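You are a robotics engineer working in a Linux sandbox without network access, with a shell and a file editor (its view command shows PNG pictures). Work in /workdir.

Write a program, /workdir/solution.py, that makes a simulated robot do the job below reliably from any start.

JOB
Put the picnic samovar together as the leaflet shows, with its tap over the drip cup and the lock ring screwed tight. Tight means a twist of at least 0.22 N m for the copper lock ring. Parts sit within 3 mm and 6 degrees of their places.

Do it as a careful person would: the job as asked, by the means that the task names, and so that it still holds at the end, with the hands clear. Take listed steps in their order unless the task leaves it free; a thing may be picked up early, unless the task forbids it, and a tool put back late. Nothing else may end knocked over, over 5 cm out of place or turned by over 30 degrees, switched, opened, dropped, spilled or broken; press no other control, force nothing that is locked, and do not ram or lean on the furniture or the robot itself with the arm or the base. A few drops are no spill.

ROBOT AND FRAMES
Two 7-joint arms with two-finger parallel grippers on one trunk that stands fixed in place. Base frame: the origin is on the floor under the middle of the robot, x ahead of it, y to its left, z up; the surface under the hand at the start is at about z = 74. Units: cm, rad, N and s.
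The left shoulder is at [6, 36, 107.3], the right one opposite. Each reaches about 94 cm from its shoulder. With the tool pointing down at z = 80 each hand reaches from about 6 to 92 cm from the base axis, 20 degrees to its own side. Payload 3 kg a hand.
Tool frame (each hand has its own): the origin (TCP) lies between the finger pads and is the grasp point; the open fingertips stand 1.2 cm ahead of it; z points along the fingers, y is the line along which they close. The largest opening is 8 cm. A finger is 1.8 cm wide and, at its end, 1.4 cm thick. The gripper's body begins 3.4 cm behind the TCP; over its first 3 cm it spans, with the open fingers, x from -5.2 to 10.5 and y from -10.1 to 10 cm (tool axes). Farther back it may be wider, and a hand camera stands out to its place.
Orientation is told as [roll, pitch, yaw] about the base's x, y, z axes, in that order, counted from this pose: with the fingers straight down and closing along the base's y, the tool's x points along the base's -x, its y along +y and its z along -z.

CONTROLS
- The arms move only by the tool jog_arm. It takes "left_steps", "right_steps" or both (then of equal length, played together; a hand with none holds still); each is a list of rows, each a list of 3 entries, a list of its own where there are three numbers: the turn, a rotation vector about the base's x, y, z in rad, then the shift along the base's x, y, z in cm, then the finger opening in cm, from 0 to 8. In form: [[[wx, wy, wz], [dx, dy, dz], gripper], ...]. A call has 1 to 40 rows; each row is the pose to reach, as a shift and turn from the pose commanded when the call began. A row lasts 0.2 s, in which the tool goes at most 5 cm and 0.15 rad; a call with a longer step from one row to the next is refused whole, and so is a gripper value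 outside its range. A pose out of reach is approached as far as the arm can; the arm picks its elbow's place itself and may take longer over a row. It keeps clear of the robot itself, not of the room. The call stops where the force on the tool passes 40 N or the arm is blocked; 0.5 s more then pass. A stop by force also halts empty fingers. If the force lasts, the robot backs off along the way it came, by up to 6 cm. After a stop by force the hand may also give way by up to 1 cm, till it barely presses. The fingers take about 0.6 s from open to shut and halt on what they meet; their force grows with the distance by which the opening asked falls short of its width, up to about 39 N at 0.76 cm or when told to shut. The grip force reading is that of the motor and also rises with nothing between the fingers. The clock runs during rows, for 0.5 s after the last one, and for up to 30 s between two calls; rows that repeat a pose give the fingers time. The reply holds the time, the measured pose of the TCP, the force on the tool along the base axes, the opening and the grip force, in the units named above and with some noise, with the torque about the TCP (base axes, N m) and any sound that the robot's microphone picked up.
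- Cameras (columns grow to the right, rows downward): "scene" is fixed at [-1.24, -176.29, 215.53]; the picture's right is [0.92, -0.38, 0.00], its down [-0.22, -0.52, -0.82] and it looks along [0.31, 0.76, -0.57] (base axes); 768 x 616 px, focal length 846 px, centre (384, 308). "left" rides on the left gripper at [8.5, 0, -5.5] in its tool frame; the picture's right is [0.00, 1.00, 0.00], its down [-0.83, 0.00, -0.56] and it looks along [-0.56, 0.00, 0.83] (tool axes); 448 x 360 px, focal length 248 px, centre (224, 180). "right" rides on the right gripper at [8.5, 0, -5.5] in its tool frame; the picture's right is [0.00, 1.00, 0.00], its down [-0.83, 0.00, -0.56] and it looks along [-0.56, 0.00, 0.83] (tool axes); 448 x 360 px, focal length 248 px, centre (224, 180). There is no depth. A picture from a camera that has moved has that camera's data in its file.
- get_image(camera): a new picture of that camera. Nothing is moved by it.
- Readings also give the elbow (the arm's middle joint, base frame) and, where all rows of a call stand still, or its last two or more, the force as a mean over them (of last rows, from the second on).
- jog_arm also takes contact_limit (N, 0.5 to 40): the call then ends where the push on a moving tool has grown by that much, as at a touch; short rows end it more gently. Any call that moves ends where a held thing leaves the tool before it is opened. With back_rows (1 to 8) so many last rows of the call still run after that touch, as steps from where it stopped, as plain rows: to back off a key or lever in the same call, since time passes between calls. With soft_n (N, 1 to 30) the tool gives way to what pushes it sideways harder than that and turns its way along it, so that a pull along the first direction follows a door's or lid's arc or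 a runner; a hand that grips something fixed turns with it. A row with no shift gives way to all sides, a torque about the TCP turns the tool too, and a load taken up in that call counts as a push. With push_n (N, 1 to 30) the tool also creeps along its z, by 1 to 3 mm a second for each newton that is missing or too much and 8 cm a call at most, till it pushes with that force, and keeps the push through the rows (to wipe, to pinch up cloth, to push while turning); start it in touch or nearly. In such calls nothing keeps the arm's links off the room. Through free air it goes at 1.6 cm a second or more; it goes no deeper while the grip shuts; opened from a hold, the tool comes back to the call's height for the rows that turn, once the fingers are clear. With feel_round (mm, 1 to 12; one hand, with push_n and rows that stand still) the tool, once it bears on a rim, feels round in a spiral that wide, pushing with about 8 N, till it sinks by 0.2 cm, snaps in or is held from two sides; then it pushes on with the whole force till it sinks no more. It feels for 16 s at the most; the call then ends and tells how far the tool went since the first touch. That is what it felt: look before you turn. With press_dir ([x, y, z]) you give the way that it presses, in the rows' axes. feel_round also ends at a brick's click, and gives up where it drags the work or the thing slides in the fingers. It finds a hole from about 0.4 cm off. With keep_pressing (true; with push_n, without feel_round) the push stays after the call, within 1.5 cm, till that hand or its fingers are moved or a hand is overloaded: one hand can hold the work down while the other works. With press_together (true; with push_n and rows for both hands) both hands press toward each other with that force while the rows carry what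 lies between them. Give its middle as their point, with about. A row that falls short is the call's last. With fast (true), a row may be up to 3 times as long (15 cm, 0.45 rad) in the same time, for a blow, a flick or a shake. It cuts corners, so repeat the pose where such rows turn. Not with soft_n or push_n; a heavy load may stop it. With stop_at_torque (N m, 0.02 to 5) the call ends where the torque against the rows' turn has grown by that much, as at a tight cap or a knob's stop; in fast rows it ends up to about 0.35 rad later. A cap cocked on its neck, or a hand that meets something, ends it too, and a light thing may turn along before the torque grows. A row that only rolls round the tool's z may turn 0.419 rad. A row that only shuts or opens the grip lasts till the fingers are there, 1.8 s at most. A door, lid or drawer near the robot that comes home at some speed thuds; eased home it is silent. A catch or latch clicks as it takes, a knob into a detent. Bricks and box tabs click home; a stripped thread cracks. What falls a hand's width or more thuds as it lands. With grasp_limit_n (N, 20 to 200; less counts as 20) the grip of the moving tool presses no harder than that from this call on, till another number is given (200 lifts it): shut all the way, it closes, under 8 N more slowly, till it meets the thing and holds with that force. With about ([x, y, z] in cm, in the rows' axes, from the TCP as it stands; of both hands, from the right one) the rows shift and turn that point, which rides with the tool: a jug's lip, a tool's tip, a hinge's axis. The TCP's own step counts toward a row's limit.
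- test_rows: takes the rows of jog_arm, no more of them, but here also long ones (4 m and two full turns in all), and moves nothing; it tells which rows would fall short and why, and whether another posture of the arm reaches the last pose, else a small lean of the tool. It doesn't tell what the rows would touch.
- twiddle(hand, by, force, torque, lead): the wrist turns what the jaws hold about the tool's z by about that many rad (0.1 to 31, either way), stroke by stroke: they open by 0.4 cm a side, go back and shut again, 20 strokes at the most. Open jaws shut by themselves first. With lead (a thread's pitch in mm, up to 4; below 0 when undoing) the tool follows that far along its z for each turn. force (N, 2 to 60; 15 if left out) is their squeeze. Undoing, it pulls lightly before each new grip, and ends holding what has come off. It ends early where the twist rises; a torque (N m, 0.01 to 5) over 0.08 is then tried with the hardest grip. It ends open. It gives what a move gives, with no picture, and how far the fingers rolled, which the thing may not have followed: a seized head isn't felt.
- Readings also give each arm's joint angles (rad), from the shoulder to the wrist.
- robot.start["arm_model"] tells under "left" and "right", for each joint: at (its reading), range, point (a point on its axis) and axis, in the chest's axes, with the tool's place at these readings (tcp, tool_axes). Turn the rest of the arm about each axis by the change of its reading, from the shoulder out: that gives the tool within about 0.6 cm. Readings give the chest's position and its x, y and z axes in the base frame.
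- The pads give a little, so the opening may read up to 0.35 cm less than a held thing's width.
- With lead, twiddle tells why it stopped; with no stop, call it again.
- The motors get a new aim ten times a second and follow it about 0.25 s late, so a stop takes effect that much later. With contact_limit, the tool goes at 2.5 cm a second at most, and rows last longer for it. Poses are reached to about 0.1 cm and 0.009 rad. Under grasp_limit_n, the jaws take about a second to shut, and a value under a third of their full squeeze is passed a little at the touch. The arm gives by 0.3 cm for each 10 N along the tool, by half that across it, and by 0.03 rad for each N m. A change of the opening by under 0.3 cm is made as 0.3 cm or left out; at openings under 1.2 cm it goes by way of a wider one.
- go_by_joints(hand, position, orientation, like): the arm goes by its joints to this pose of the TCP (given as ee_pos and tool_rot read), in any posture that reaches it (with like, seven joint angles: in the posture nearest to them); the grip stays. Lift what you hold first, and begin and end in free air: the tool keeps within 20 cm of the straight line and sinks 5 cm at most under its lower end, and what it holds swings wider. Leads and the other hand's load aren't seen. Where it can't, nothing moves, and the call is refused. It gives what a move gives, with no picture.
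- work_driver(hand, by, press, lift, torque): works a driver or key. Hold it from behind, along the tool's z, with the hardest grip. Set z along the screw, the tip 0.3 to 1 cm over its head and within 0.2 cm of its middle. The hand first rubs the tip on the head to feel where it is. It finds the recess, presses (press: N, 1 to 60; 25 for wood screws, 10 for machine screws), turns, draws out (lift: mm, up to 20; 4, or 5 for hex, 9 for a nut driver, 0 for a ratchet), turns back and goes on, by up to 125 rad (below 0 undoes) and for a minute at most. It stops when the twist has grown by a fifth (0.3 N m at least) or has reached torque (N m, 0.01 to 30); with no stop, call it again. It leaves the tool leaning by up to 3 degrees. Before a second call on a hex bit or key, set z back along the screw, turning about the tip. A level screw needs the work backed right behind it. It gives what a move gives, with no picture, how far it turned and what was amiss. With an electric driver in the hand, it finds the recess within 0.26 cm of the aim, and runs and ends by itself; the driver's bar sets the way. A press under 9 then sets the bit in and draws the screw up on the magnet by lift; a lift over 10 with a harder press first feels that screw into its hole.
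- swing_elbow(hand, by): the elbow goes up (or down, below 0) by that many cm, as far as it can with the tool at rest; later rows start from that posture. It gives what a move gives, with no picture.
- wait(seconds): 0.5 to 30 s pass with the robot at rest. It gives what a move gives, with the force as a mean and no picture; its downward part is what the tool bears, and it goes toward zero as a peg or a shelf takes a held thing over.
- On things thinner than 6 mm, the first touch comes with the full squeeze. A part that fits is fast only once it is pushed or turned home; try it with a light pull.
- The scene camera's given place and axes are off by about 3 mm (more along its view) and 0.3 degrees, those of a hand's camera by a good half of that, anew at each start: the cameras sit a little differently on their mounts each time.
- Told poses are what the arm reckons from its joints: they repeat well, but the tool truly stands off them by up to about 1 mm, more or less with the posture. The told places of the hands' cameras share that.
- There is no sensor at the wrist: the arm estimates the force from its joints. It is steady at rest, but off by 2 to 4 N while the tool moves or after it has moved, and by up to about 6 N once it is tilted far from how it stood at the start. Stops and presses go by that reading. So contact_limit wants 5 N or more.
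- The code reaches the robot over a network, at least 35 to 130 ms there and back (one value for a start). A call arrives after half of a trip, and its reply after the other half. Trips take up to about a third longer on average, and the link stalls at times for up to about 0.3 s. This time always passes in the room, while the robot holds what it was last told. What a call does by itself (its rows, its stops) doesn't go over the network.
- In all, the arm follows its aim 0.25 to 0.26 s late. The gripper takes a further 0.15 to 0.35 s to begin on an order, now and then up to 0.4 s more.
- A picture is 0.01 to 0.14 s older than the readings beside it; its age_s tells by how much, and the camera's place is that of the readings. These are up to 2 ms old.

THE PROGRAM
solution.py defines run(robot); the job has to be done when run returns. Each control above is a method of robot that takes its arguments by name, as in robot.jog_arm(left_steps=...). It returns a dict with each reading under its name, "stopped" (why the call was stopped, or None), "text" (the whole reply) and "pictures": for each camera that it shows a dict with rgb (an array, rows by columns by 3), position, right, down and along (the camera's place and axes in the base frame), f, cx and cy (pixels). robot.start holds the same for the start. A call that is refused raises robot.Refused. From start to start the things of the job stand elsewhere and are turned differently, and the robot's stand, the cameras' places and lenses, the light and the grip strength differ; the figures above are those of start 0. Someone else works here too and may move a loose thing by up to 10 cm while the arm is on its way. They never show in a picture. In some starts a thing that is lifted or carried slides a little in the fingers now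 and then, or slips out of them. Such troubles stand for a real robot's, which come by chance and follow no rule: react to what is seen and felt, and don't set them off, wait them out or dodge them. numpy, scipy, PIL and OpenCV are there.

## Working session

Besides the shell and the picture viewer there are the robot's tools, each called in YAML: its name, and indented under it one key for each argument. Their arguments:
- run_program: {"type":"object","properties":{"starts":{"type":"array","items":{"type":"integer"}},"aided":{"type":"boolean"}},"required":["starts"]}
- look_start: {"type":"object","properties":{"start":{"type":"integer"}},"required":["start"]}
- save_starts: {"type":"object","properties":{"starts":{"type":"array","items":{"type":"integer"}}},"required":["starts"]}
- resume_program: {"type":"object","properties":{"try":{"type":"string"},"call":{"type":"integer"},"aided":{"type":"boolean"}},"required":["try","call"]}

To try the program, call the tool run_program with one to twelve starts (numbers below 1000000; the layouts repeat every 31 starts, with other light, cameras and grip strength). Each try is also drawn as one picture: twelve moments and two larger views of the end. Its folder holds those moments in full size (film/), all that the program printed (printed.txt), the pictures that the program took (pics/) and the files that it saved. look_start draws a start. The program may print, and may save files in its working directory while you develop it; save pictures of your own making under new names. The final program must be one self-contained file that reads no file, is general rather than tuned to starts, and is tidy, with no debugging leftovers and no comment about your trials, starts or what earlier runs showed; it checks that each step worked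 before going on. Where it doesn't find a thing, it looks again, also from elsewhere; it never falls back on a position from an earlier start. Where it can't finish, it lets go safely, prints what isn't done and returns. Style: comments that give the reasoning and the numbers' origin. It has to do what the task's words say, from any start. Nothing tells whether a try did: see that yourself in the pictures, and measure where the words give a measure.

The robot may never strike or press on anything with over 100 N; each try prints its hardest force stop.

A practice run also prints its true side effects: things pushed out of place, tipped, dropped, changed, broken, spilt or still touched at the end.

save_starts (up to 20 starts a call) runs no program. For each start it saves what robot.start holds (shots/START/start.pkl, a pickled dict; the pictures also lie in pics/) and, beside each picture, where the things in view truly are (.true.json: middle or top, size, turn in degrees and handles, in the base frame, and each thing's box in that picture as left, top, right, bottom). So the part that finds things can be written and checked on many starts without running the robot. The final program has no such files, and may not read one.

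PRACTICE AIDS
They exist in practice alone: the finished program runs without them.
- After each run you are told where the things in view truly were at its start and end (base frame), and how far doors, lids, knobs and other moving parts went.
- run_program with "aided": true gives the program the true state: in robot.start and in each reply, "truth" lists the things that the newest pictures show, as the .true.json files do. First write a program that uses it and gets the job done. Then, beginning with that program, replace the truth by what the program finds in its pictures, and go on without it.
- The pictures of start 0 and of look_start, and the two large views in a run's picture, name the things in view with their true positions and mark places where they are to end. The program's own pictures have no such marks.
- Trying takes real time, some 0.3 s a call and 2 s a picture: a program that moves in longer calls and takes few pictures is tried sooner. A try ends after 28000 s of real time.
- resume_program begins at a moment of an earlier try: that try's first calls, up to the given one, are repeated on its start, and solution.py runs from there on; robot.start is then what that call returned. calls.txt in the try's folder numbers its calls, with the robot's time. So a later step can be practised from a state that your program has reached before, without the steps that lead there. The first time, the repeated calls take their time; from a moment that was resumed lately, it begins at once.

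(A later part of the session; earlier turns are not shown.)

```bash
cd /workdir && ls && ls src dev && wc -l src/*.py && cat src/a_head.py src/b_geom.py src/c_parts.py
```

```text
dev
pics
runs
shots
solution.py
src
start0
dev:
a.png
b.png
ba.py
build.sh
c.png
cal005.pkl
calib_feat.py
core.py
data.py
exp_lib.py
fit.pkl
fitdims.py
lib0.py
mont.py
pads.py
rect.py
sh.py
t.py
tail.py
tplan.py
tsearch.py

src:
a_head.py
b_geom.py
c_parts.py
d_sight.py
e_arm.py
f_table.py
g_job.py
   11 src/a_head.py
  292 src/b_geom.py
  100 src/c_parts.py
  308 src/d_sight.py
  106 src/e_arm.py
  175 src/f_table.py
  332 src/g_job.py
 1324 total
"""Assembles the picnic samovar (draft header)."""
import collections
import copy
import functools
import itertools

import cv2
import numpy as np
from scipy.ndimage import gaussian_filter
from scipy.spatial.transform import Rotation

# ---------------------------------------------------------------- frames

UP = np.array([0.0, 0.0, 1.0])
TOOL_DOWN = np.diag([-1.0, 1.0, -1.0])  # tool axes at roll = pitch = yaw = 0


def frame(at=(0, 0, 0), axes=np.eye(3)):
    """A pose as a 4 x 4 matrix."""
    pose = np.eye(4)
    pose[:3, :3], pose[:3, 3] = axes, at
    return pose


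def turn(vector):
    return Rotation.from_rotvec(vector).as_matrix()


def turn_vector(axes):
    return Rotation.from_matrix(axes).as_rotvec()


def upright(x, y, z, heading=0.0):
    return frame((x, y, z), turn(UP * heading))


def tool_at(at, yaw=0.0, pitch=0.0, roll=0.0):
    """A pose of the tool; a pitch below zero points the fingers ahead, away from the camera."""
    return frame(at, Rotation.from_euler("xyz", [roll, pitch, yaw]).as_matrix() @ TOOL_DOWN)


def shifted(pose, by):
    """The pose moved along the base axes."""
    return frame(pose[:3, 3] + by, pose[:3, :3])


def carry(pose, points):
    return np.asarray(points, float) @ pose[:3, :3].T + pose[:3, 3]


def inverse(pose):
    return frame(-pose[:3, 3] @ pose[:3, :3], pose[:3, :3].T)


def heading_of(pose):
    return np.arctan2(pose[1, 0] - pose[0, 1], pose[0, 0] + pose[1, 1])


def tilt_of(pose):
    return np.arccos(np.clip(pose[2, 2], -1, 1))


def wrap(angle):
    return (angle + np.pi) % (2 * np.pi) - np.pi


def thinned(count, most):
    return np.linspace(0, count - 1, min(count, most)).astype(int)


def unit(vectors):
    return vectors / np.maximum(np.linalg.norm(vectors, axis=-1, keepdims=True), 1e-9)


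# ---------------------------------------------------------------- solids

class Solid:
    """A flat outline, spun round z (as radius, height) or, with span, pulled along z.

    It tells the distance to its surface, for clearances and for what hides what, and the
    edges that it shows to a camera.
    """
    CELL = 0.025    # cm a cell of the distance table, a tenth of the thinnest wall
    BORDER = 1.0    # cm of table round the outline
    SPACING = 0.25  # cm between edge points, some four pixels in a close view
    CREASE = 0.5    # rad: a flatter corner shows as an edge only in profile

    def __init__(self, outline, span=None, pose=np.eye(4), colour=None):
        corners = np.array(outline, float)
        ahead = np.roll(corners, -1, 0)
        if (corners[:, 0] * ahead[:, 1] - corners[:, 1] * ahead[:, 0]).sum() < 0:
            corners = corners[::-1]
        self.corners, self.span, self.pose, self.colour = corners, span, pose, colour
        self.sides = np.roll(corners, -1, 0) - corners
        self.normals = unit(self.sides[:, ::-1] * [1, -1])
        self.sharp = (self.normals * np.roll(self.normals, 1, 0)).sum(1) < np.cos(self.CREASE)
        low, high = corners.min(0), corners.max(0)
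        if span is None:
            self.box = np.array([[-high[0], -high[0], low[1]], [high[0], high[0], high[1]]])
        else:
            self.box = np.array([[*low, span[0]], [*high, span[1]]])
        self.origin = low - self.BORDER
        self.table = None

    def _make_table(self):
        size = np.ceil((self.corners.max(0) + self.BORDER - self.origin) / self.CELL).astype(int)
        outlines = [self.corners]
        if self.span is None:  # with its mirror image, so that the axis is no surface
            outlines.append(self.corners * [-1, 1])
        inside = np.zeros(size[::-1], np.uint8)
        for outline in outlines:
            cv2.fillPoly(inside, [np.int32((outline - self.origin) / self.CELL * 16)], 1, shift=4)
        self.table = self.CELL * (cv2.distanceTransform(1 - inside, cv2.DIST_L2, 5)
                                  - cv2.distanceTransform(inside, cv2.DIST_L2, 5)).T

    def _distance(self, local):
        if self.table is None:
            self._make_table()
        x, y, z = local[..., 0], local[..., 1], local[..., 2]
        a, b = (np.hypot(x, y), z) if self.span is None else (x, y)
        a, b = (a - self.origin[0]) / self.CELL + 0.5, (b - self.origin[1]) / self.CELL + 0.5
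        i, j = np.clip(a, 0, self.table.shape[0] - 1), np.clip(b, 0, self.table.shape[1] - 1)
        gap = self.table[i.astype(int), j.astype(int)] + 0.7 * self.CELL * np.hypot(a - i, b - j)
        if self.span is not None:
            gap = np.maximum(gap, np.maximum(self.span[0] - z, z - self.span[1]))
        return gap

    def distance(self, points):
        """Signed distance of points in the part's frame, below zero inside."""
        return self._distance(carry(inverse(self.pose), points))

    def hides(self, points, eye):
        """Which of the points lie behind this solid, seen from the eye."""
        back = inverse(self.pose)
        start, eye = carry(back, points), carry(back, eye)
        way = unit(eye - start) + 1e-9
        limits = (self.box[:, None] - start) / way
        # The first 0.1 cm are skipped, as an edge point lies on its own solid.
        enter = np.maximum(limits.min(0).max(1), 0.1)
        leave = np.minimum(limits.max(0).min(1), np.linalg.norm(eye - start, axis=1))
        hidden = np.zeros(len(start), bool)
        hit = np.flatnonzero(leave > enter)
        if len(hit):
            length = (leave - enter)[hit]
            steps = enter[hit, None] + length[:, None] * np.linspace(0, 1, int(length.max() / 0.15) + 3)
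            along = start[hit, None] + steps[..., None] * way[hit, None]
            hidden[hit] = self._distance(along).min(1) < -0.05
        return hidden

    def _line(self, a, b, profile):
        count = max(1, int(round(np.linalg.norm(b - a) / self.SPACING)))
        points = a + (np.arange(count)[:, None] + 0.5) / count * (b - a)
        return points, np.tile(unit(b - a), (count, 1)), np.full(count, profile)

    def _spun_edges(self, eye):
        reach, bearing = max(np.hypot(*eye[:2]), 1e-6), np.arctan2(eye[1], eye[0])
        for k, (r, z) in enumerate(self.corners):
            if r > 0:
                count = max(12, int(2 * np.pi * r / self.SPACING))
                angle = np.arange(count) * 2 * np.pi / count
                out = reach * np.cos(angle - bearing) - r
                one, two = (n[0] * out + n[1] * (eye[2] - z) > 0 for n in self.normals[[k - 1, k]])
                keep = (one != two) | (one & self.sharp[k])
                c, s = np.cos(angle[keep]), np.sin(angle[keep])
                yield np.c_[r * c, r * s, z + 0 * c], np.c_[-s, c, 0 * c], (one != two)[keep]
            # A cone's flank shows its profile where the line of sight grazes it.
            (nr, nz), (r2, z2) = self.normals[k], self.corners[k] + self.sides[k]
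            if nr > 0.05 and abs(graze := (r - nz * (eye[2] - z) / nr) / reach) < 1:
                for angle in bearing + np.arccos(graze) * np.array([-1, 1]):
                    c, s = np.cos(angle), np.sin(angle)
                    yield self._line(np.array([r * c, r * s, z]), np.array([r2 * c, r2 * s, z2]), True)

    def _pulled_edges(self, eye):
        front = ((eye[:2] - self.corners) * self.normals).sum(1) > 0
        ends = (self.span[0], eye[2] < self.span[0]), (self.span[1], eye[2] > self.span[1])
        for k, corner in enumerate(self.corners):
            for z, seen in ends:
                if seen or front[k]:
                    yield self._line(np.r_[corner, z], np.r_[corner + self.sides[k], z], seen != front[k])
            if front[k] != front[k - 1] or (front[k] and self.sharp[k]):
                yield self._line(np.r_[corner, self.span[0]], np.r_[corner, self.span[1]], front[k] != front[k - 1])

    def edges(self, eye):
        """Points, directions and in-profile flags of the edges that face the eye."""
        eye = carry(inverse(self.pose), eye)
        pieces = list(self._spun_edges(eye) if self.span is None else self._pulled_edges(eye))
        if not pieces:
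            return np.zeros((0, 3)), np.zeros((0, 3)), np.zeros(0, bool)
        points, ways, profile = (np.concatenate(column) for column in zip(*pieces))
        return carry(self.pose, points), ways @ self.pose[:3, :3].T, profile

    @functools.cache
    def skin(self, spacing):
        """Points spread over the surface, with their outward normals."""
        points, normals = [], []
        for corner, side, normal in zip(self.corners, self.sides, self.normals):
            count = int(np.linalg.norm(side) / spacing) + 1
            for a, b in corner + np.arange(count)[:, None] / count * side:
                if self.span is None:
                    angle = np.linspace(0, 2 * np.pi, int(2 * np.pi * a / spacing) + 1, endpoint=False)
                    c, s = np.cos(angle), np.sin(angle)
                    points.append(np.c_[a * c, a * s, b + 0 * c])
                    normals.append(np.c_[normal[0] * c, normal[0] * s, normal[1] + 0 * c])
                else:
                    z = np.linspace(*self.span, int((self.span[1] - self.span[0]) / spacing) + 2)
                    points.append(np.c_[a + 0 * z, b + 0 * z, z])
                    normals.append(np.tile([*normal, 0], (len(z), 1)))
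        if self.span is not None:
            grid = np.array(list(itertools.product(
                *(np.arange(low + spacing / 2, high, spacing) for low, high in self.box.T[:2])))).reshape(-1, 2)
            for z, side in zip(self.span, (-1, 1)):
                face = np.c_[grid, np.full(len(grid), z)]
                points.append(face[self._distance(face) <= 1e-6])
                normals.append(np.tile(UP * side, (len(points[-1]), 1)))
        return carry(self.pose, np.concatenate(points)), np.concatenate(normals) @ self.pose[:3, :3].T


def spun(outline, colour, x=0.0):
    return Solid(outline, pose=frame((x, 0, 0)), colour=colour)


def block(x, y, z, colour=None):
    return Solid([(x[0], y[0]), (x[1], y[0]), (x[1], y[1]), (x[0], y[1])], z, colour=colour)


def slab(outline, x, colour=None):
    """An outline in (y, z), pulled along x."""
    return Solid(outline, x, frame(axes=np.roll(np.eye(3), 1, 0)), colour)


def tube(path, radius, colour):
    """Round rods from point to point."""
    rods = []
    for a, b in zip(np.array(path[:-1], float), np.array(path[1:], float)):
        length = np.linalg.norm(b - a)
        axes = Rotation.align_vectors([b - a], [UP])[0].as_matrix()
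        rods.append(Solid([(0, 0), (radius, 0), (radius, length), (0, length)], pose=frame(a, axes), colour=colour))
    return rods


def mirrored(half):
    """An outline from its half with y >= 0."""
    return half + [(x, -y) for x, y in half[::-1] if y > 0]


class Shape:
    """A rigid thing made of solids."""
    SIDE_STEP = (0.35, 0.2)  # rad; the outline hardly changes within half of that

    def __init__(self, *solids):
        self.solids = solids
        ends = np.concatenate([carry(s.pose, list(itertools.product(*s.box.T))) for s in solids])
        self.middle = (ends.min(0) + ends.max(0)) / 2
        self.radius, self.top = np.linalg.norm(ends - self.middle, axis=1).max(), ends[:, 2].max()
        self.round = all(s.span is None and np.allclose(s.pose, np.eye(4)) for s in solids)

    @staticmethod
    def joined(things):
        """One shape of several (shape, pose)."""
        solids = [(copy.copy(solid), pose) for shape, pose in things for solid in shape.solids]
        for solid, pose in solids:
            solid.pose = pose @ solid.pose
        return Shape(*(solid for solid, _ in solids))

    def distance(self, points):
        return np.min([solid.distance(points) for solid in self.solids], 0)

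    def hides(self, points, eye):
        way = unit(points - eye)
        grazing = np.linalg.norm(np.cross(way, self.middle - eye), axis=1) < self.radius
        hidden = np.zeros(len(points), bool)
        for solid in self.solids * bool(grazing.any()):
            rest = grazing & ~hidden
            hidden[rest] = solid.hides(points[rest], eye)
        return hidden

    def edges(self, eye):
        points, ways, profile = (np.concatenate(c) for c in zip(*(s.edges(eye) for s in self.solids)))
        seen = ~self.hides(points, eye)
        return points[seen], ways[seen], profile[seen]

    def side_of(self, eyes):
        """From which side each eye sees the shape, in steps of SIDE_STEP round it and up."""
        x, y, z = (eyes - self.middle).T
        return np.rint(np.c_[np.arctan2(y, x), np.arctan2(z, np.hypot(x, y))] / self.SIDE_STEP).astype(int)

    @functools.cache
    def outline_from(self, side):
        """A few of the edge points seen from that side, at the 35 cm of a view over the table."""
        bearing, rise = np.multiply(side, self.SIDE_STEP)
        way = np.array([np.cos(bearing) * np.cos(rise), np.sin(bearing) * np.cos(rise), np.sin(rise)])
        points, ways, _ = self.edges(self.middle + 35 * way)
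        every = int(self.radius / 2.5) + 1
        return points[::every], ways[::every]

    @functools.cache
    def skin(self, spacing=0.5):
        """Points spread over the surface, their normals and their materials."""
        skins = [solid.skin(spacing) for solid in self.solids]
        colours = [s.colour for s, (points, _) in zip(self.solids, skins) for _ in points]
        return (*(np.concatenate(column) for column in zip(*skins)), np.array(colours))


# ---------------------------------------------------------------- the parts
# Sizes were measured in close pictures. Each part's origin is on its axis, at its underside;
# x points away from the tap, and y to the side of the pot's spout.

BRASS, COPPER, IRON, CHINA, WOOD, ENAMEL = range(6)

SHAPES = {
    "foot": Shape(
        Solid(mirrored([(6.06, 3.88), (5.76, 4.85), (5.24, 5.7), (4.42, 6.19), (3.44, 6.48), (-4.0, 6.46),
                        (-12.49, 4.48), (-13.41, 4.03), (-14.19, 3.13), (-14.47, 2.03)]), (0, 0.35), colour=BRASS),
        spun([(2.27, 0.35), (2.49, 0.35), (2.49, 0.75), (2.27, 0.75)], BRASS, x=-11.0),
        block((-4.05, -2.45), (-3.95, 3.95), (0.35, 2.3), BRASS),
        block((2.45, 4.05), (-3.95, 3.95), (0.35, 2.3), BRASS),
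        block((-4.1, 4.1), (-4.0, 4.0), (2.3, 2.73), BRASS),
        spun([(0, 2.73), (3.39, 2.73), (3.39, 2.97), (2.34, 3.62), (3.1, 4.6), (3.2, 6.0), (2.74, 6.0), (2.76, 4.6),
              (0, 4.6)], BRASS)),
    "cup": Shape(
        spun([(0, 0), (1.95, 0), (2.03, 0.74), (2.77, 1.26), (2.85, 2.6), (2.58, 2.6), (2.51, 1.31), (1.79, 0.59),
              (0, 0.59)], BRASS)),
    "drawer": Shape(
        block((-2.12, -1.9), (0, 6.55), (0, 1.73), IRON), block((1.9, 2.12), (0, 6.55), (0, 1.73), IRON),
        block((-2.12, 2.12), (6.33, 6.55), (0, 1.73), IRON), block((-2.12, 2.12), (0, 6.55), (0, 0.25), IRON),
        block((-2.67, 2.67), (-0.26, 0), (0.03, 1.95), BRASS), block((-0.58, 0.58), (-2.78, -0.26), (0.14, 1.9), WOOD)),
    "grate": Shape(
        spun([(0, 0), (2.6, 0), (2.6, 0.5), (0.56, 0.5), (0.56, 2.65), (0.42, 2.8), (0, 2.8)], IRON)),
    "tank": Shape(
        spun([(0, 0), (2.58, 0), (2.62, 0.7), (4.73, 2.56), (5.31, 3.56), (5.43, 7.05), (5.61, 9.63), (5.05, 11.2),
              (4.61, 11.2), (4.61, 4.0), (1.9, 3.0), (1.9, 15.8), (1.55, 15.8), (1.55, 3.0), (0, 3.0)], BRASS),
        spun([(0, 2.2), (0.98, 2.2), (0.98, 4.6), (0.65, 4.6), (0.58, 2.6), (0, 2.6)], BRASS, x=-8.51),
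        *tube([(-5.0, 0, 3.39), (-7.6, 0, 3.39)], 0.5, BRASS),
        *tube([(-9.4, 0, 3.39), (-10.5, 0, 3.39), (-11.0, 0, 2.9), (-11.0, 0, 1.55)], 0.36, BRASS),
        *(rod for y in (-1, 1) for rod in tube([(-2.37, 7.8 * y, 9.62), (2.37, 7.8 * y, 9.62)], 0.63, WOOD)),
        *(rod for y in (-1, 1) for x in (-2.0, 2.0)
          for rod in tube([(x, 5.2 * y, 7.9), (x, 6.9 * y, 8.1), (x, 7.7 * y, 9.3)], 0.25, BRASS))),
    "key": Shape(
        spun([(0, 0), (0.5, 0), (0.5, 2.0), (0.74, 2.07), (0.41, 2.61), (0, 2.61)], BRASS),
        slab([(0.51, 2.57), (1.26, 3.58), (1.11, 4.57), (0, 5.18), (-1.11, 4.57), (-1.26, 3.58), (-0.51, 2.57)],
             (-0.24, 0.24), BRASS)),
    "lid": Shape(
        spun([(1.95, 0), (4.5, 0), (4.5, 0.5), (5.2, 0.5), (5.2, 0.77), (2.5, 1.48), (2.5, 2.6), (1.95, 2.6)], BRASS)),
    "ring": Shape(
        spun([(1.94, 0), (2.77, 0), (2.77, 1.2), (1.94, 1.2)], COPPER)),
    "crown": Shape(
        spun([(2.0, 0), (2.33, 0), (2.29, 1.74), (2.88, 2.21), (2.9, 3.1), (2.43, 3.1), (2.2, 2.2), (1.73, 2.2),
              (1.75, 1.37), (2.0, 1.37)], BRASS)),
    "pot": Shape(
        spun([(0, 0), (2.08, 0), (2.13, 1.02), (3.37, 1.93), (3.69, 3.01), (3.47, 3.99), (2.22, 5.1), (2.2, 5.87),
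              (1.82, 5.87), (1.82, 2.0), (0, 2.0)], CHINA),
        *tube([(0, 3.5, 2.63), (0, 4.95, 3.1), (0, 5.5, 4.7), (0, 6.25, 5.55)], 0.41, CHINA),
        *tube([(0, -3.1, 4.43), (0, -4.8, 4.82), (0, -5.68, 4.17), (0, -5.35, 2.75), (0, -3.5, 2.1)], 0.34, CHINA)),
    "cover": Shape(
        spun([(0, 0), (1.66, 0), (1.7, 0.6), (2.2, 0.6), (2.25, 0.89), (0.55, 1.5), (0, 1.5)], CHINA),
        spun([(0, 1.5), (0.5, 1.5), (0.67, 1.75), (0.68, 2.68), (0.4, 3.0), (0, 3.0)], BRASS)),
}
STAND = Shape(spun([(0.6, 0), (1.2, 0), (1.2, 1.2), (0.6, 1.2)], WOOD))  # holds the key upright on its tray
KEY_IN_STAND = Shape(*SHAPES["key"].solids, *STAND.solids)
TRAY_HALF = np.array([15.5, 13.5])
TRAY = Shape(
    block((-15.2, 15.2), (-13.2, 13.2), (0, 0.6), ENAMEL),
    *(block(sorted((14.9 * x, 15.5 * x)), (-13.5, 13.5), (0, 1.3), ENAMEL) for x in (-1, 1)),
    *(block((-15.5, 15.5), sorted((12.9 * y, 13.5 * y)), (0, 1.3), ENAMEL) for y in (-1, 1)))

# on, seat: the part that it goes on, and where in that part's frame. entry: from where, counted from
# the seat, it slides in. hold: the grasp point. opening, width: of the fingers, round it and on it.
# closing: the tool's yaws against the part that suit its faces. alike: the turns that change nothing.
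Part = collections.namedtuple("Part", "on seat entry hold opening width closing alike")
ANY, HALF, ONE = np.arange(24) * np.pi / 12, np.array([0, np.pi]), np.zeros(1)
PARTS = {  # in the leaflet's order
    "foot": Part(None, None, UP * 0.3, (0, 0, 5.8), 8.0, 6.36, ANY, ONE),
    "cup": Part("foot", (-10.98, 0, 0.4), UP * 0.35, (0, 0, 2.3), 7.6, 5.6, ANY, ANY),
    "drawer": Part("foot", (0, -4.05, 0.4), np.array([0, -7.2, 0]), (0, -1.75, 1.4), 3.5, 1.2, ONE + np.pi / 2, ONE),
    "grate": Part("foot", (0, 0, 4.6), UP * 1.4, (0, 0, 2.85), 2.3, 1.12, ANY, ANY),
    "tank": Part("foot", (0, 0, 5.2), UP * 0.8, (0, 0, 14.3), 6.5, 3.8, ANY, ONE),
    "key": Part("tank", (-8.51, 0, 2.6), UP * 2.0, (0, 0, 4.2), 4.5, 2.46, HALF, HALF),
    "lid": Part("tank", (0, 0, 10.7), UP * 5.1, (0, 0, 2.85), 7.5, 4.93, ANY, ANY),
    "ring": Part("tank", (0, 0, 13.9), UP * 1.9, (0, 0, 1.35), 7.5, 5.57, ANY, ANY),
    "crown": Part("tank", (0, 0, 14.5), UP * 1.3, (0, 0, 2.6), 7.6, 5.74, ANY, ANY),
    "pot": Part("crown", (0, 0, 2.2), UP * 0.9, (0, 0, 6.4), 6.4, 4.45, ANY, ONE),
    "cover": Part("pot", (0, 0, 5.2), UP * 0.6, (0, 0, 2.9), 3.5, 1.29, ANY, ANY),
}
RING_TIGHT = 13.3  # the ring's height on the tank once it bears on the lid
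RING_PITCH = 2.0   # mm a turn, right-handed
HANDLE, HANDLE_LENGTH = (0, 7.8, 9.62), 5.66  # the middle of the tank's left handle; its length between the pads

# The hand in the tool's frame, from the task's figures and from the other hand's pictures.
FINGER = Shape(slab([(0, 1.2), (1.4, 1.2), (1.4, -0.35), (2.6, -2.1), (2.6, -3.4), (1.3, -3.4), (1.6, -2.1),
                     (0.75, -0.6), (0, -0.6)], (-0.9, 0.9)))
PAD_EDGES = np.array([[(0.75, 0.3, 1.04), (0.75, 0.78, 1.04)], [(0.75, 1.025, 0.94), (0.75, 1.025, -0.52)],
                      [(0.65, 0.775, -0.62), (-0.65, 0.775, -0.62)], [(-0.75, 0.25, -0.62), (-0.75, 0.68, -0.62)]])
PALM = Shape(
    block((-2.1, 2.1), (-10.3, 10.3), (-11.0, -3.4)), block((-5.2, -2.1), (-1.4, 1.4), (-8.0, -4.5)),
    block((7.9, 10.6), (-1.3, 1.3), (-8.1, -5.1)), block((2.1, 7.9), (-1.0, 1.0), (-10.0, -7.0)),
    spun([(0, -27.0), (6.0, -27.0), (4.4, -10.5), (0, -10.5)], None))


def fingers(tool, opening):
    """Both fingers, as (shape, pose)."""
    return [(FINGER, tool @ upright(0, 0, 0, half) @ frame((0, opening / 2, 0))) for half in (0, np.pi)]
```

```bash
cd /workdir && cat src/d_sight.py src/e_arm.py
```

```text
# ---------------------------------------------------------------- sight

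CHANCE = 0.25  # the support that a wrong outline finds in clutter
TABLE_X, TABLE_Y = (48, 98), (-66, 66)  # as far as the hands can fetch a thing from


class View:
    """A picture of a hand's camera, made ready for matching outlines in it."""
    CONTRAST = 8.0  # grey levels a pixel at which an edge counts half; grain stays under 3

    def __init__(self, picture, tool, opening, mount=np.zeros(3)):
        axes = Rotation.from_matrix(np.c_[picture["right"], picture["down"], picture["along"]]).as_matrix()
        self.pose = frame(picture["position"] + tool[:3, :3] @ mount, axes)
        self.eye, self.tool, self.f = self.pose[:3, 3], tool, picture["f"]
        self.centre = np.array([picture["cx"], picture["cy"]]) - 0.5  # pixel indices name a pixel's middle
        self.fingers, self.opening = fingers(tool, opening), opening
        self.rgb = cv2.GaussianBlur(np.asarray(picture["rgb"], np.float32), (0, 0), 0.7)
        self.size = np.array(self.rgb.shape[1::-1])
        self.gx, self.gy = (cv2.Sobel(self.rgb, cv2.CV_32F, *order) / 8 for order in ((1, 0), (0, 1)))
        self.fields = {}

    def project(self, points):
        """Pixels of the points, and whether they lie in the picture."""
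        local = (points - self.eye) @ self.pose[:3, :3]
        pixels = local[..., :2] / np.maximum(local[..., 2:], 1e-3) * self.f + self.centre
        return pixels, (local[..., 2] > 3) & (pixels > 3).all(-1) & (pixels < self.size - 4).all(-1)

    def across(self, points, ways):
        """For edge points: their normals in the picture, how far they move along these for a cm
        along each base axis, and how little their edge is foreshortened."""
        local, ways = (points - self.eye) @ self.pose[:3, :3], ways @ self.pose[:3, :3]
        ray = local[:, :2] / local[:, 2:]
        along = ways[:, :2] - ray * ways[:, 2:]
        normals = unit(along)[:, ::-1] * [1, -1]
        slopes = self.f * np.c_[normals, -(normals * ray).sum(1)] / local[:, 2:]
        return normals, slopes @ self.pose[:3, :3].T, np.minimum(np.linalg.norm(along, axis=1), 1)

    def sample(self, image, pixels):
        index = np.clip(np.rint(pixels), 0, self.size - 1).astype(int)
        return image[index[..., 1], index[..., 0]]

    def field(self, blur):
        """The picture's edges as complex numbers of twice their normal's angle, spread by blur pixels.

        An outline that lies on its edges scores 1 in it, and clutter cancels out."""
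        if 0 not in self.fields:
            gx, gy = self.gx, self.gy
            twice = (gx * gx - gy * gy).sum(2) + 2j * (gx * gy).sum(2)
            strength, angle = np.abs(twice), np.angle(twice) / 2
            u, v = np.meshgrid(*(np.arange(n, dtype=np.float32) for n in self.size))
            beside = [cv2.remap(strength, u + side * np.cos(angle), v + side * np.sin(angle), cv2.INTER_LINEAR)
                      for side in (-1, 1)]
            self.fields[0] = (strength >= np.maximum(*beside)) * twice / (strength + self.CONTRAST ** 2)
        if blur not in self.fields:
            wide = 2.5 * blur * gaussian_filter(self.fields[0], blur)  # 2.5 = sqrt(2 pi) restores a line's height
            self.fields[blur] = wide / np.maximum(np.abs(wide), 1)
        return self.fields[blur]

    def nearest_edges(self, pixels, normals, reach):
        """How many pixels along each normal the likeliest edge lies, and how clear it is (0 to 1)."""
        steps = np.arange(-reach - 0.5, reach + 0.75, 0.5)
        line = np.float32(pixels[:, None] + steps[:, None] * normals[:, None])
        gx, gy = (cv2.remap(g, line[..., 0], line[..., 1], cv2.INTER_CUBIC) for g in (self.gx, self.gy))
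        nx, ny = normals[:, None, :1], normals[:, None, 1:]
        over, along = np.linalg.norm(gx * nx + gy * ny, axis=2), np.linalg.norm(gy * nx - gx * ny, axis=2)
        middle = over[:, 1:-1]
        peak = (middle >= over[:, :-2]) & (middle > over[:, 2:]) & (middle > 2 * along[:, 1:-1])
        merit = peak * np.sqrt(middle) * np.exp(-(steps[1:-1] / reach) ** 2)
        best = merit.argmax(1) + 1
        before, top, after = (over[np.arange(len(best)), best + k] for k in (-1, 0, 1))
        offsets = steps[best] + 0.25 * (before - after) / np.minimum(before - 2 * top + after, -1e-6)
        found = merit.max(1) > 0
        return np.where(found, offsets, 0), found * top ** 2 / (top ** 2 + self.CONTRAST ** 2)

    def unhidden(self, points, others):
        """Which points are in the picture and behind neither a finger nor one of the other things."""
        seen = self.project(points)[1]
        for shape, pose in [*self.fingers, *others]:
            if seen.any():
                back = inverse(pose)
                seen[seen] = ~shape.hides(carry(back, points[seen]), carry(back, self.eye))
        return seen

    def colours(self):
        """For each material, how much each pixel looks like it (0 to 1)."""
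        # The fingers are grey, so they show the light's and the camera's colour cast.
        spots = [(0.9, side * (self.opening / 2 + 1.1 + 0.7 * max(0, -0.4 - z)), z)
                 for side in (-1, 1) for z in np.linspace(-1.5, 1, 12)]
        grey = np.median(np.log(self.sample(self.rgb, self.project(carry(self.tool, spots))[0]) + 8), 0)
        r, g, b = np.moveaxis(np.log(self.rgb + 8) - grey + grey.mean(), 2, 0)
        light = np.maximum(np.maximum(r, g), b) - np.percentile(g, 75)

        def rise(value, low, high):
            return np.clip((value - low) / (high - low), 0, 1)

        dark = rise(light, -1.2, -1.6)
        warm, red = rise(r - b, 0.45, 0.75), rise(r - g, 0.38, 0.55)
        return np.stack([
            np.maximum(warm * (1 - 0.6 * red), 0.5 * dark), warm * red,
            dark * rise(np.abs(r - b), 0.6, 0.3), np.maximum(rise(b - g, 0.15, 0.4), 0.3 * dark),
            rise(r - b, 0.3, 0.5) * rise(r - g, 0.1, 0.25), rise(b - r, -0.1, 0.03) * (1 - dark)])


Sighting = collections.namedtuple("Sighting", "pose support share length")
SCATTER = np.random.default_rng(0).normal(size=(2500, 6)) * np.linspace(0, 1.6, 2500)[:, None] ** 0.5


def doubled(normals):
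    return (normals[:, 0] - 1j * normals[:, 1]) ** 2


def outline_in(view, shape, pose, others):
    """The edge points that the view should show, their directions, and the share that is in sight."""
    points, ways, _ = shape.edges(carry(inverse(pose), view.eye))
    seen = view.unhidden(carry(pose, points), others)
    return points[seen], ways[seen], seen.mean()


def fit(views, shape, expected, spread, others=(), about=None):
    """The pose near the expected one in which the shape's edges lie on the pictures' edges.

    spread: how far it may be off (1 sigma) along and round the axes of the frame `about`, which is
    the base's at the shape's middle if left out. support: the part of the outline that met an edge.
    """
    about = frame(carry(expected, shape.middle)) if about is None else about
    spread, back = np.asarray(spread, float), inverse(about) @ expected

    def moved(change):
        return about @ frame(change[:3], turn(change[3:])) @ back

    def outlines(pose):
        found = [(view, *outline_in(view, shape, pose, others)) for view in views]
        return [entry for entry in found if len(entry[1]) >= 10]

    def settle(change, seen, reaches):
        for reach in reaches:
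            pose = moved(change)
            normal, right, met, whole = np.diag(spread ** -2), -change / spread ** 2, 0, 0
            for view, points, ways, _ in seen:
                at = carry(pose, points)
                normals, slopes, length = view.across(at, ways @ pose[:3, :3].T)
                offsets, clear = view.nearest_edges(view.project(at)[0], normals, reach)
                weights = length * clear / (1 + (offsets / (0.3 * reach)) ** 2)
                jacobian = np.c_[slopes @ about[:3, :3],
                                 np.cross(at - carry(about, change[:3]), slopes) @ about[:3, :3]]
                normal, right = normal + (jacobian.T * weights) @ jacobian, right + jacobian.T @ (weights * offsets)
                # Edges are found to about 0.6 pixels, and the shapes are true to about 0.03 cm.
                near = np.abs(offsets) < 0.6 + 0.03 * np.linalg.norm(slopes, axis=1)
                met, whole = met + (length * near * np.minimum(2 * clear, 1)).sum(), whole + length.sum()
            change = change + np.linalg.solve(normal, right)
        return met / whole, change

    seen = outlines(expected)
    if not seen:
        return Sighting(expected, 0.0, 0.0, 0)
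    # Rims show two or three edges side by side, so scattered poses are rated first, to start on the right one.
    changes, rating = SCATTER * spread, -0.004 * (SCATTER ** 2).sum(1)
    turns = turn(changes[:, 3:]).transpose(0, 2, 1)
    for view, points, ways, _ in seen:
        some = thinned(len(points), 200)
        normals = view.across(carry(expected, points[some]), ways[some] @ expected[:3, :3].T)[0]
        pixels = view.project(carry(about, carry(back, points[some]) @ turns + changes[:, None, :3]))[0]
        rating = rating + (view.sample(view.field(2), pixels) * doubled(normals)).real.mean(1) / len(seen)
    _, change = max((settle(changes[k], seen, (3, 2)) for k in np.argsort(-rating)[:4]), key=lambda pair: pair[0])
    seen = outlines(moved(change)) or seen
    support, change = settle(change, seen, (3, 2, 2, 2))
    return Sighting(moved(change), support, max(entry[3] for entry in seen), sum(len(entry[1]) for entry in seen))


def mount_error(view):
    """How far the camera truly sits from its told place (tool axes), by where it shows the dark pads."""
    ends = np.array([(PAD_EDGES + [0, view.opening / 2, 0]) * [1, side, 1] for side in (-1, 1)]).reshape(-1, 2, 3)
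    points = carry(view.tool, np.linspace(ends[:, 0], ends[:, 1], 10).reshape(-1, 3))
    ways = np.tile(unit(ends[:, 1] - ends[:, 0]), (10, 1)) @ view.tool[:3, :3].T
    normals, slopes, _ = view.across(points, ways)
    shifts = 0.2 * SCATTER[:, :3]  # the task gives a good half of 3 mm
    pixels = view.project(points + shifts[:, None])[0]
    shift = shifts[(view.sample(view.field(1), pixels) * doubled(normals)).real.mean(1).argmax()]
    for reach in (3, 2, 2):
        offsets, clear = view.nearest_edges(view.project(points + shift)[0], normals, reach)
        weights = clear / (1 + (offsets / 0.8) ** 2)
        shift = shift + np.linalg.solve((slopes.T * weights) @ slopes + np.eye(3), slopes.T @ (weights * offsets))
    return -shift @ view.tool[:3, :3]


def tint(view, shape, axes, places, free):
    """How well the colours suit the shape at each of the places; free masks what is known to be other things."""
    points, _, materials = shape.skin()
    some = thinned(len(points), 48)
    pixels, inside = view.project(places[:, None] + points[some] @ axes.T)
    u, v = np.moveaxis(np.clip(np.rint(pixels), 0, view.size - 1).astype(int), -1, 0)
    return np.where(inside & free[v, u], view.colours[materials[some], v, u], 0.2).mean(1)


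def painted(view, things):
    """The pixels that the things cover, each solid taken as convex."""
    mask = np.zeros(view.size[::-1], np.uint8)
    for shape, pose in things:
        for solid in shape.solids * (shape is not TRAY):
            pixels, inside = view.project(carry(pose, solid.skin(0.7)[0]))
            if inside.any():
                cv2.fillConvexPoly(mask, cv2.convexHull(np.int32(np.clip(pixels + 0.5, -2000, 2000))), 1)
    return mask


def free_pixels(view, others):
    """The pixels that neither the fingers nor the other things account for."""
    return cv2.dilate(painted(view, [*view.fingers, *others]), np.ones((5, 5), np.uint8)) == 0


def coloured_pixels(view, shape, pose, free):
    """How many of the pixels that the shape would cover have its colours, less a toll for each."""
    covered = (painted(view, [(shape, pose)]) > 0) & free
    return (view.colours[np.unique(shape.skin()[2])].max(0)[covered] - 0.3).sum()


def rate(view, shape, axes, places, step, free):
    """How much of the shape's outline lies on edges at each of the places, give or take half a step."""
    rating, sides = np.zeros(len(places)), shape.side_of((view.eye - places) @ axes)
    for side in np.unique(sides, axis=0):
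        group = (sides == side).all(1)
        points, ways = (column @ axes.T for column in shape.outline_from(tuple(side)))
        normals, slopes, _ = view.across(points + places[group].mean(0), ways)
        blur = int(np.clip(round(0.6 * step * np.linalg.norm(slopes, axis=1).mean()), 1, 6))
        pixels, inside = view.project(places[group, None] + points)
        match = (view.sample(view.field(blur), pixels) * doubled(normals)).real - 0.1
        rating[group] = (match * (inside & view.sample(free, pixels))).sum(1)
    return rating


def search(view, shape, rests, level, others):
    """Looks for the shape all over the table; gives the merit (0 to 1) and pose of the likeliest place.

    rests: poses in which it may lie on a plane at z = 0. level: the height of the ground at places.
    Colour picks out places cheaply, the outline rates them, and a fit settles the best of them.
    """
    step, free = max(0.4, 0.07 * shape.radius), free_pixels(view, others)
    grid = np.stack(np.meshgrid(np.arange(*TABLE_X, step), np.arange(*TABLE_Y, step), [0.0]), -1).reshape(-1, 3)
    grid[:, 2] = level(grid)
    grid = grid[view.project(grid)[1] & (np.linalg.norm(grid - view.eye, axis=1) < 60)]
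    wanted = view.colours[np.unique(shape.skin()[2])].max(0) * free
    near = cv2.dilate(np.uint8(cv2.blur(np.float32(wanted), (3, 3)) > 0.4), np.ones((15, 15), np.uint8))
    tinted = []
    for rest in rests:
        places = grid + rest[:3, 3] - carry(rest, shape.middle) * [1, 1, 0]
        places = places[view.sample(near, view.project(places + rest[:3, :3] @ shape.middle)[0]) > 0]
        tinted.append((rest[:3, :3], places, tint(view, shape, rest[:3, :3], places, free)))
    least = max([0.25, *np.sort(np.concatenate([colour for _, _, colour in tinted]))[-30000:][:1]])
    rated = []
    for axes, places, colour in tinted:
        places, colour = places[colour >= least], colour[colour >= least]
        rated += zip(rate(view, shape, axes, places, step, free) * np.sqrt(colour), places, itertools.repeat(axes))

    tried = []
    for _, place, axes in sorted(rated, key=lambda entry: -entry[0])[:400]:
        if len(tried) < 6 and not any(apart(shape, frame(place, axes), other) < 3 * step for other in tried):
            tried.append(frame(place, axes))
    if not tried:
        return 0.0, None

    def merit_of(seen):
        colour = tint(view, shape, seen.pose[:3, :3], seen.pose[None, :3, 3], free)[0]
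        return seen.support * min(1, 0.55 + colour) * min(1, 0.4 + seen.share)

    best = max((fit([view], shape, pose, resting(shape, pose, step), others) for pose in tried),
               key=lambda seen: (merit_of(seen) - CHANCE) * seen.length)
    best = righted(view, shape, best, others)
    return merit_of(best), best.pose


def righted(view, shape, seen, others):
    """The sighting, or a better one at another heading.

    A round body fits at any heading; only its tap, spout or handles tell the true one. These are
    thin, so their colour is counted too: a cm2 of it like the 15 edge points round it.
    """
    if shape.round:
        return seen
    place, free = seen.pose[:3, 3], free_pixels(view, others)
    turned = [turn(UP * angle) @ seen.pose[:3, :3] for angle in np.arange(0.2, 6.1, 0.05)]
    likeliest = max(turned, key=lambda axes: rate(view, shape, axes, place[None], 0.4, free)[0])
    rivals = [fit([view], shape, frame(place, axes), resting(shape, seen.pose, 0.4), others)
              for axes in (likeliest, turn(UP * np.pi) @ seen.pose[:3, :3])]
    worth = 15 * (np.linalg.norm(place - view.eye) / view.f) ** 2
    return max([seen, *(rival for rival in rivals if rival.support > 0.75 * seen.support)],
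               key=lambda one: (one.support - CHANCE) * one.length + worth * coloured_pixels(view, shape, one.pose, free))


def resting(shape, pose, slide):
    """The spread of a thing that may have slid that far (cm) on a level ground."""
    return [slide, slide, 0.1, 1e-4, 1e-4, 1e-4 if shape.round and pose[2, 2] ** 2 > 0.99 else slide / shape.radius]


def apart(shape, one, two):
    """How far apart two poses put the shape: its middle's way plus its rim's."""
    angle = np.linalg.norm(one[:3, 2] - two[:3, 2] if shape.round else turn_vector(one[:3, :3] @ two[:3, :3].T))
    return np.linalg.norm(carry(one, shape.middle) - carry(two, shape.middle)) + angle * shape.radius


def headings(shape, rest=np.eye(4), span=2 * np.pi):
    """The resting pose at headings so close that the shape's rim moves by about a step of the search."""
    if shape.round and rest[2, 2] ** 2 > 0.99:
        return [rest]
    count = int(span / max(0.4 / shape.radius, 0.09))
    return [upright(0, 0, 0, span * k / count) @ rest for k in range(count)]


# ---------------------------------------------------------------- the arms

class Mishap(Exception):
    """A step went wrong in a way that a fresh look and another try may mend."""


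class Arm:
    """One arm: its readings, its reach, and its moves along lines."""
    # From the arm's model: the wrist lies 20.7 cm behind the TCP and 8.8 cm beside the tool's axis,
    # and at most 71.9 cm from the shoulder. The last joint turns at least 2.08 rad either way.
    WRIST_BACK, WRIST_ASIDE, STRETCH, TWIST = 20.7, 8.8, 71.9, 1.85

    def __init__(self, robot, side):
        self.robot, self.side, self.sign = robot, side, 1 if side == "left" else -1
        chest = frame(robot.start["chest position"], np.transpose(robot.start["chest axes"]))
        self.shoulder = carry(chest, robot.start["arm_model"][side]["point"][0])
        self.held, self.grip = None, None  # the part in the fingers, and its pose in the tool's frame
        self.mounts = []
        self.read(robot.start)
        self.opening = min(self.width, 8.0)

    def read(self, reply):
        roll, pitch, yaw = reply[self.side + "_tool_rot"]
        self.pose = tool_at(reply[self.side + "_ee_pos"], yaw, pitch, roll)
        self.width, self.force = reply[self.side + "_width"], np.array(reply[self.side + "_contact_force"])
        self.twist = self.sign * reply[self.side + "_joint angles"][6]
        return reply

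    def look(self):
        """A view through this hand's camera. The first ones with open fingers also tell its true mount."""
        picture = self.robot.get_image(camera=self.side)["pictures"][self.side]
        if len(self.mounts) < 5 and self.width > 7.5 and not self.held:
            self.mounts.append(mount_error(View(picture, self.pose, self.width)))
        return View(picture, self.pose, self.width, np.median(self.mounts or [np.zeros(3)], 0))

    def bearing(self, pose):
        return np.arctan2(*(pose[:3, 3] - self.shoulder)[1::-1])

    def angles(self, pose, twist=0.0):
        """Yaw, pitch and roll of a pose, the yaw taken nearest to that twist of the last joint."""
        roll, pitch, yaw = Rotation.from_matrix(pose[:3, :3] @ TOOL_DOWN).as_euler("xyz")
        near = self.bearing(pose) + twist
        return np.array([near + wrap(yaw - near), pitch, roll])

    def wrist(self, pose):
        behind = pose[:3, 3] - self.WRIST_BACK * pose[:3, 2]
        home = self.shoulder - behind
        return behind + self.WRIST_ASIDE * unit(home - (home @ pose[:3, 2]) * pose[:3, 2])

    def spare(self, pose):
        """How many cm farther the arm could stretch at this pose."""
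        return self.STRETCH - np.linalg.norm(self.wrist(pose) - self.shoulder)

    def within_reach(self, pose):
        """The pose, drawn level toward the shoulder as far as need be."""
        while (lack := 0.7 - self.spare(pose)) > 0:
            pose = shifted(pose, (lack + 0.05) * unit((self.shoulder - pose[:3, 3]) * [1, 1, 0]))
        return pose

    def forearm(self, pose):
        """Points along the underside of the wrist and forearm, which are about 14 cm thick."""
        wrist = self.wrist(pose)
        along = unit((self.shoulder - wrist) * [1, 1, 0])
        round_it = [7 * (np.sin(a) * np.cross(UP, along) - np.cos(a) * UP) for a in np.linspace(-1.6, 1.6, 11)]
        return np.array([wrist + back * along + out for back in range(-4, 24, 2) for out in round_it])

    def move(self, *poses, opening=None, step=4.0, rest=1, **options):
        """Goes through the poses at step cm a row; tells whether a touch under contact_limit ended it."""
        self.opening = self.opening if opening is None else opening
        poses = [self.pose, *poses]
        legs = [(b[:3, 3] - a[:3, 3], turn_vector(b[:3, :3] @ a[:3, :3].T)) for a, b in zip(poses, poses[1:])]
        # 0.03 rad of turn count as a cm, which keeps the fastest rows within their limit of 0.15 rad.
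        ends = np.cumsum([0] + [max(np.linalg.norm(way), np.linalg.norm(swing) / 0.03, 1e-6) for way, swing in legs])
        path = []
        for done in np.linspace(0, ends[-1], int(ends[-1] / step) + 2)[1:]:
            k = np.searchsorted(ends, done) - 1
            share = (done - ends[k]) / (ends[k + 1] - ends[k])
            path.append(frame(poses[k][:3, 3] + share * legs[k][0], turn(share * legs[k][1]) @ poses[k][:3, :3]))
        path += [poses[-1]] * rest
        for first in range(0, len(path), 40):
            # Rows count from the measured pose, so each call also takes out the last one's error.
            rows = [[turn_vector(pose[:3, :3] @ self.pose[:3, :3].T).tolist(),
                     (pose[:3, 3] - self.pose[:3, 3]).tolist(), float(self.opening)] for pose in path[first:first + 40]]
            stopped = self.read(self.robot.jog_arm(**{self.side + "_steps": rows}, **options))["stopped"]
            if self.held and (self.width < 0.15 or "left the tool" in (stopped or "")):
                raise Mishap(f"the {self.held} slipped out of the fingers")
            if stopped and options:
                return True
            missed = np.linalg.norm(self.pose[:3, 3] - path[first:first + 40][-1][:3, 3])
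            if stopped or (missed > 1.0 and "push_n" not in options):
                raise Mishap(f"the {self.side} arm was held up: {stopped or 'out of reach'}")
        return False

    def feel(self, pose, limit=6.0):
        """Creeps to the pose; tells whether it met something first. 6 N is just above the reading's drift."""
        return self.move(pose, step=0.25 if self.held else 0.5, contact_limit=limit)

    def fingers_to(self, opening):
        self.move(self.pose, opening=opening, rest=2)

    def things(self):
        """The hand and what it holds, as (shape, pose)."""
        load = [(SHAPES[self.held], self.pose @ self.grip)] if self.held else []
        return [(PALM, self.pose), *fingers(self.pose, self.width), *load]
```

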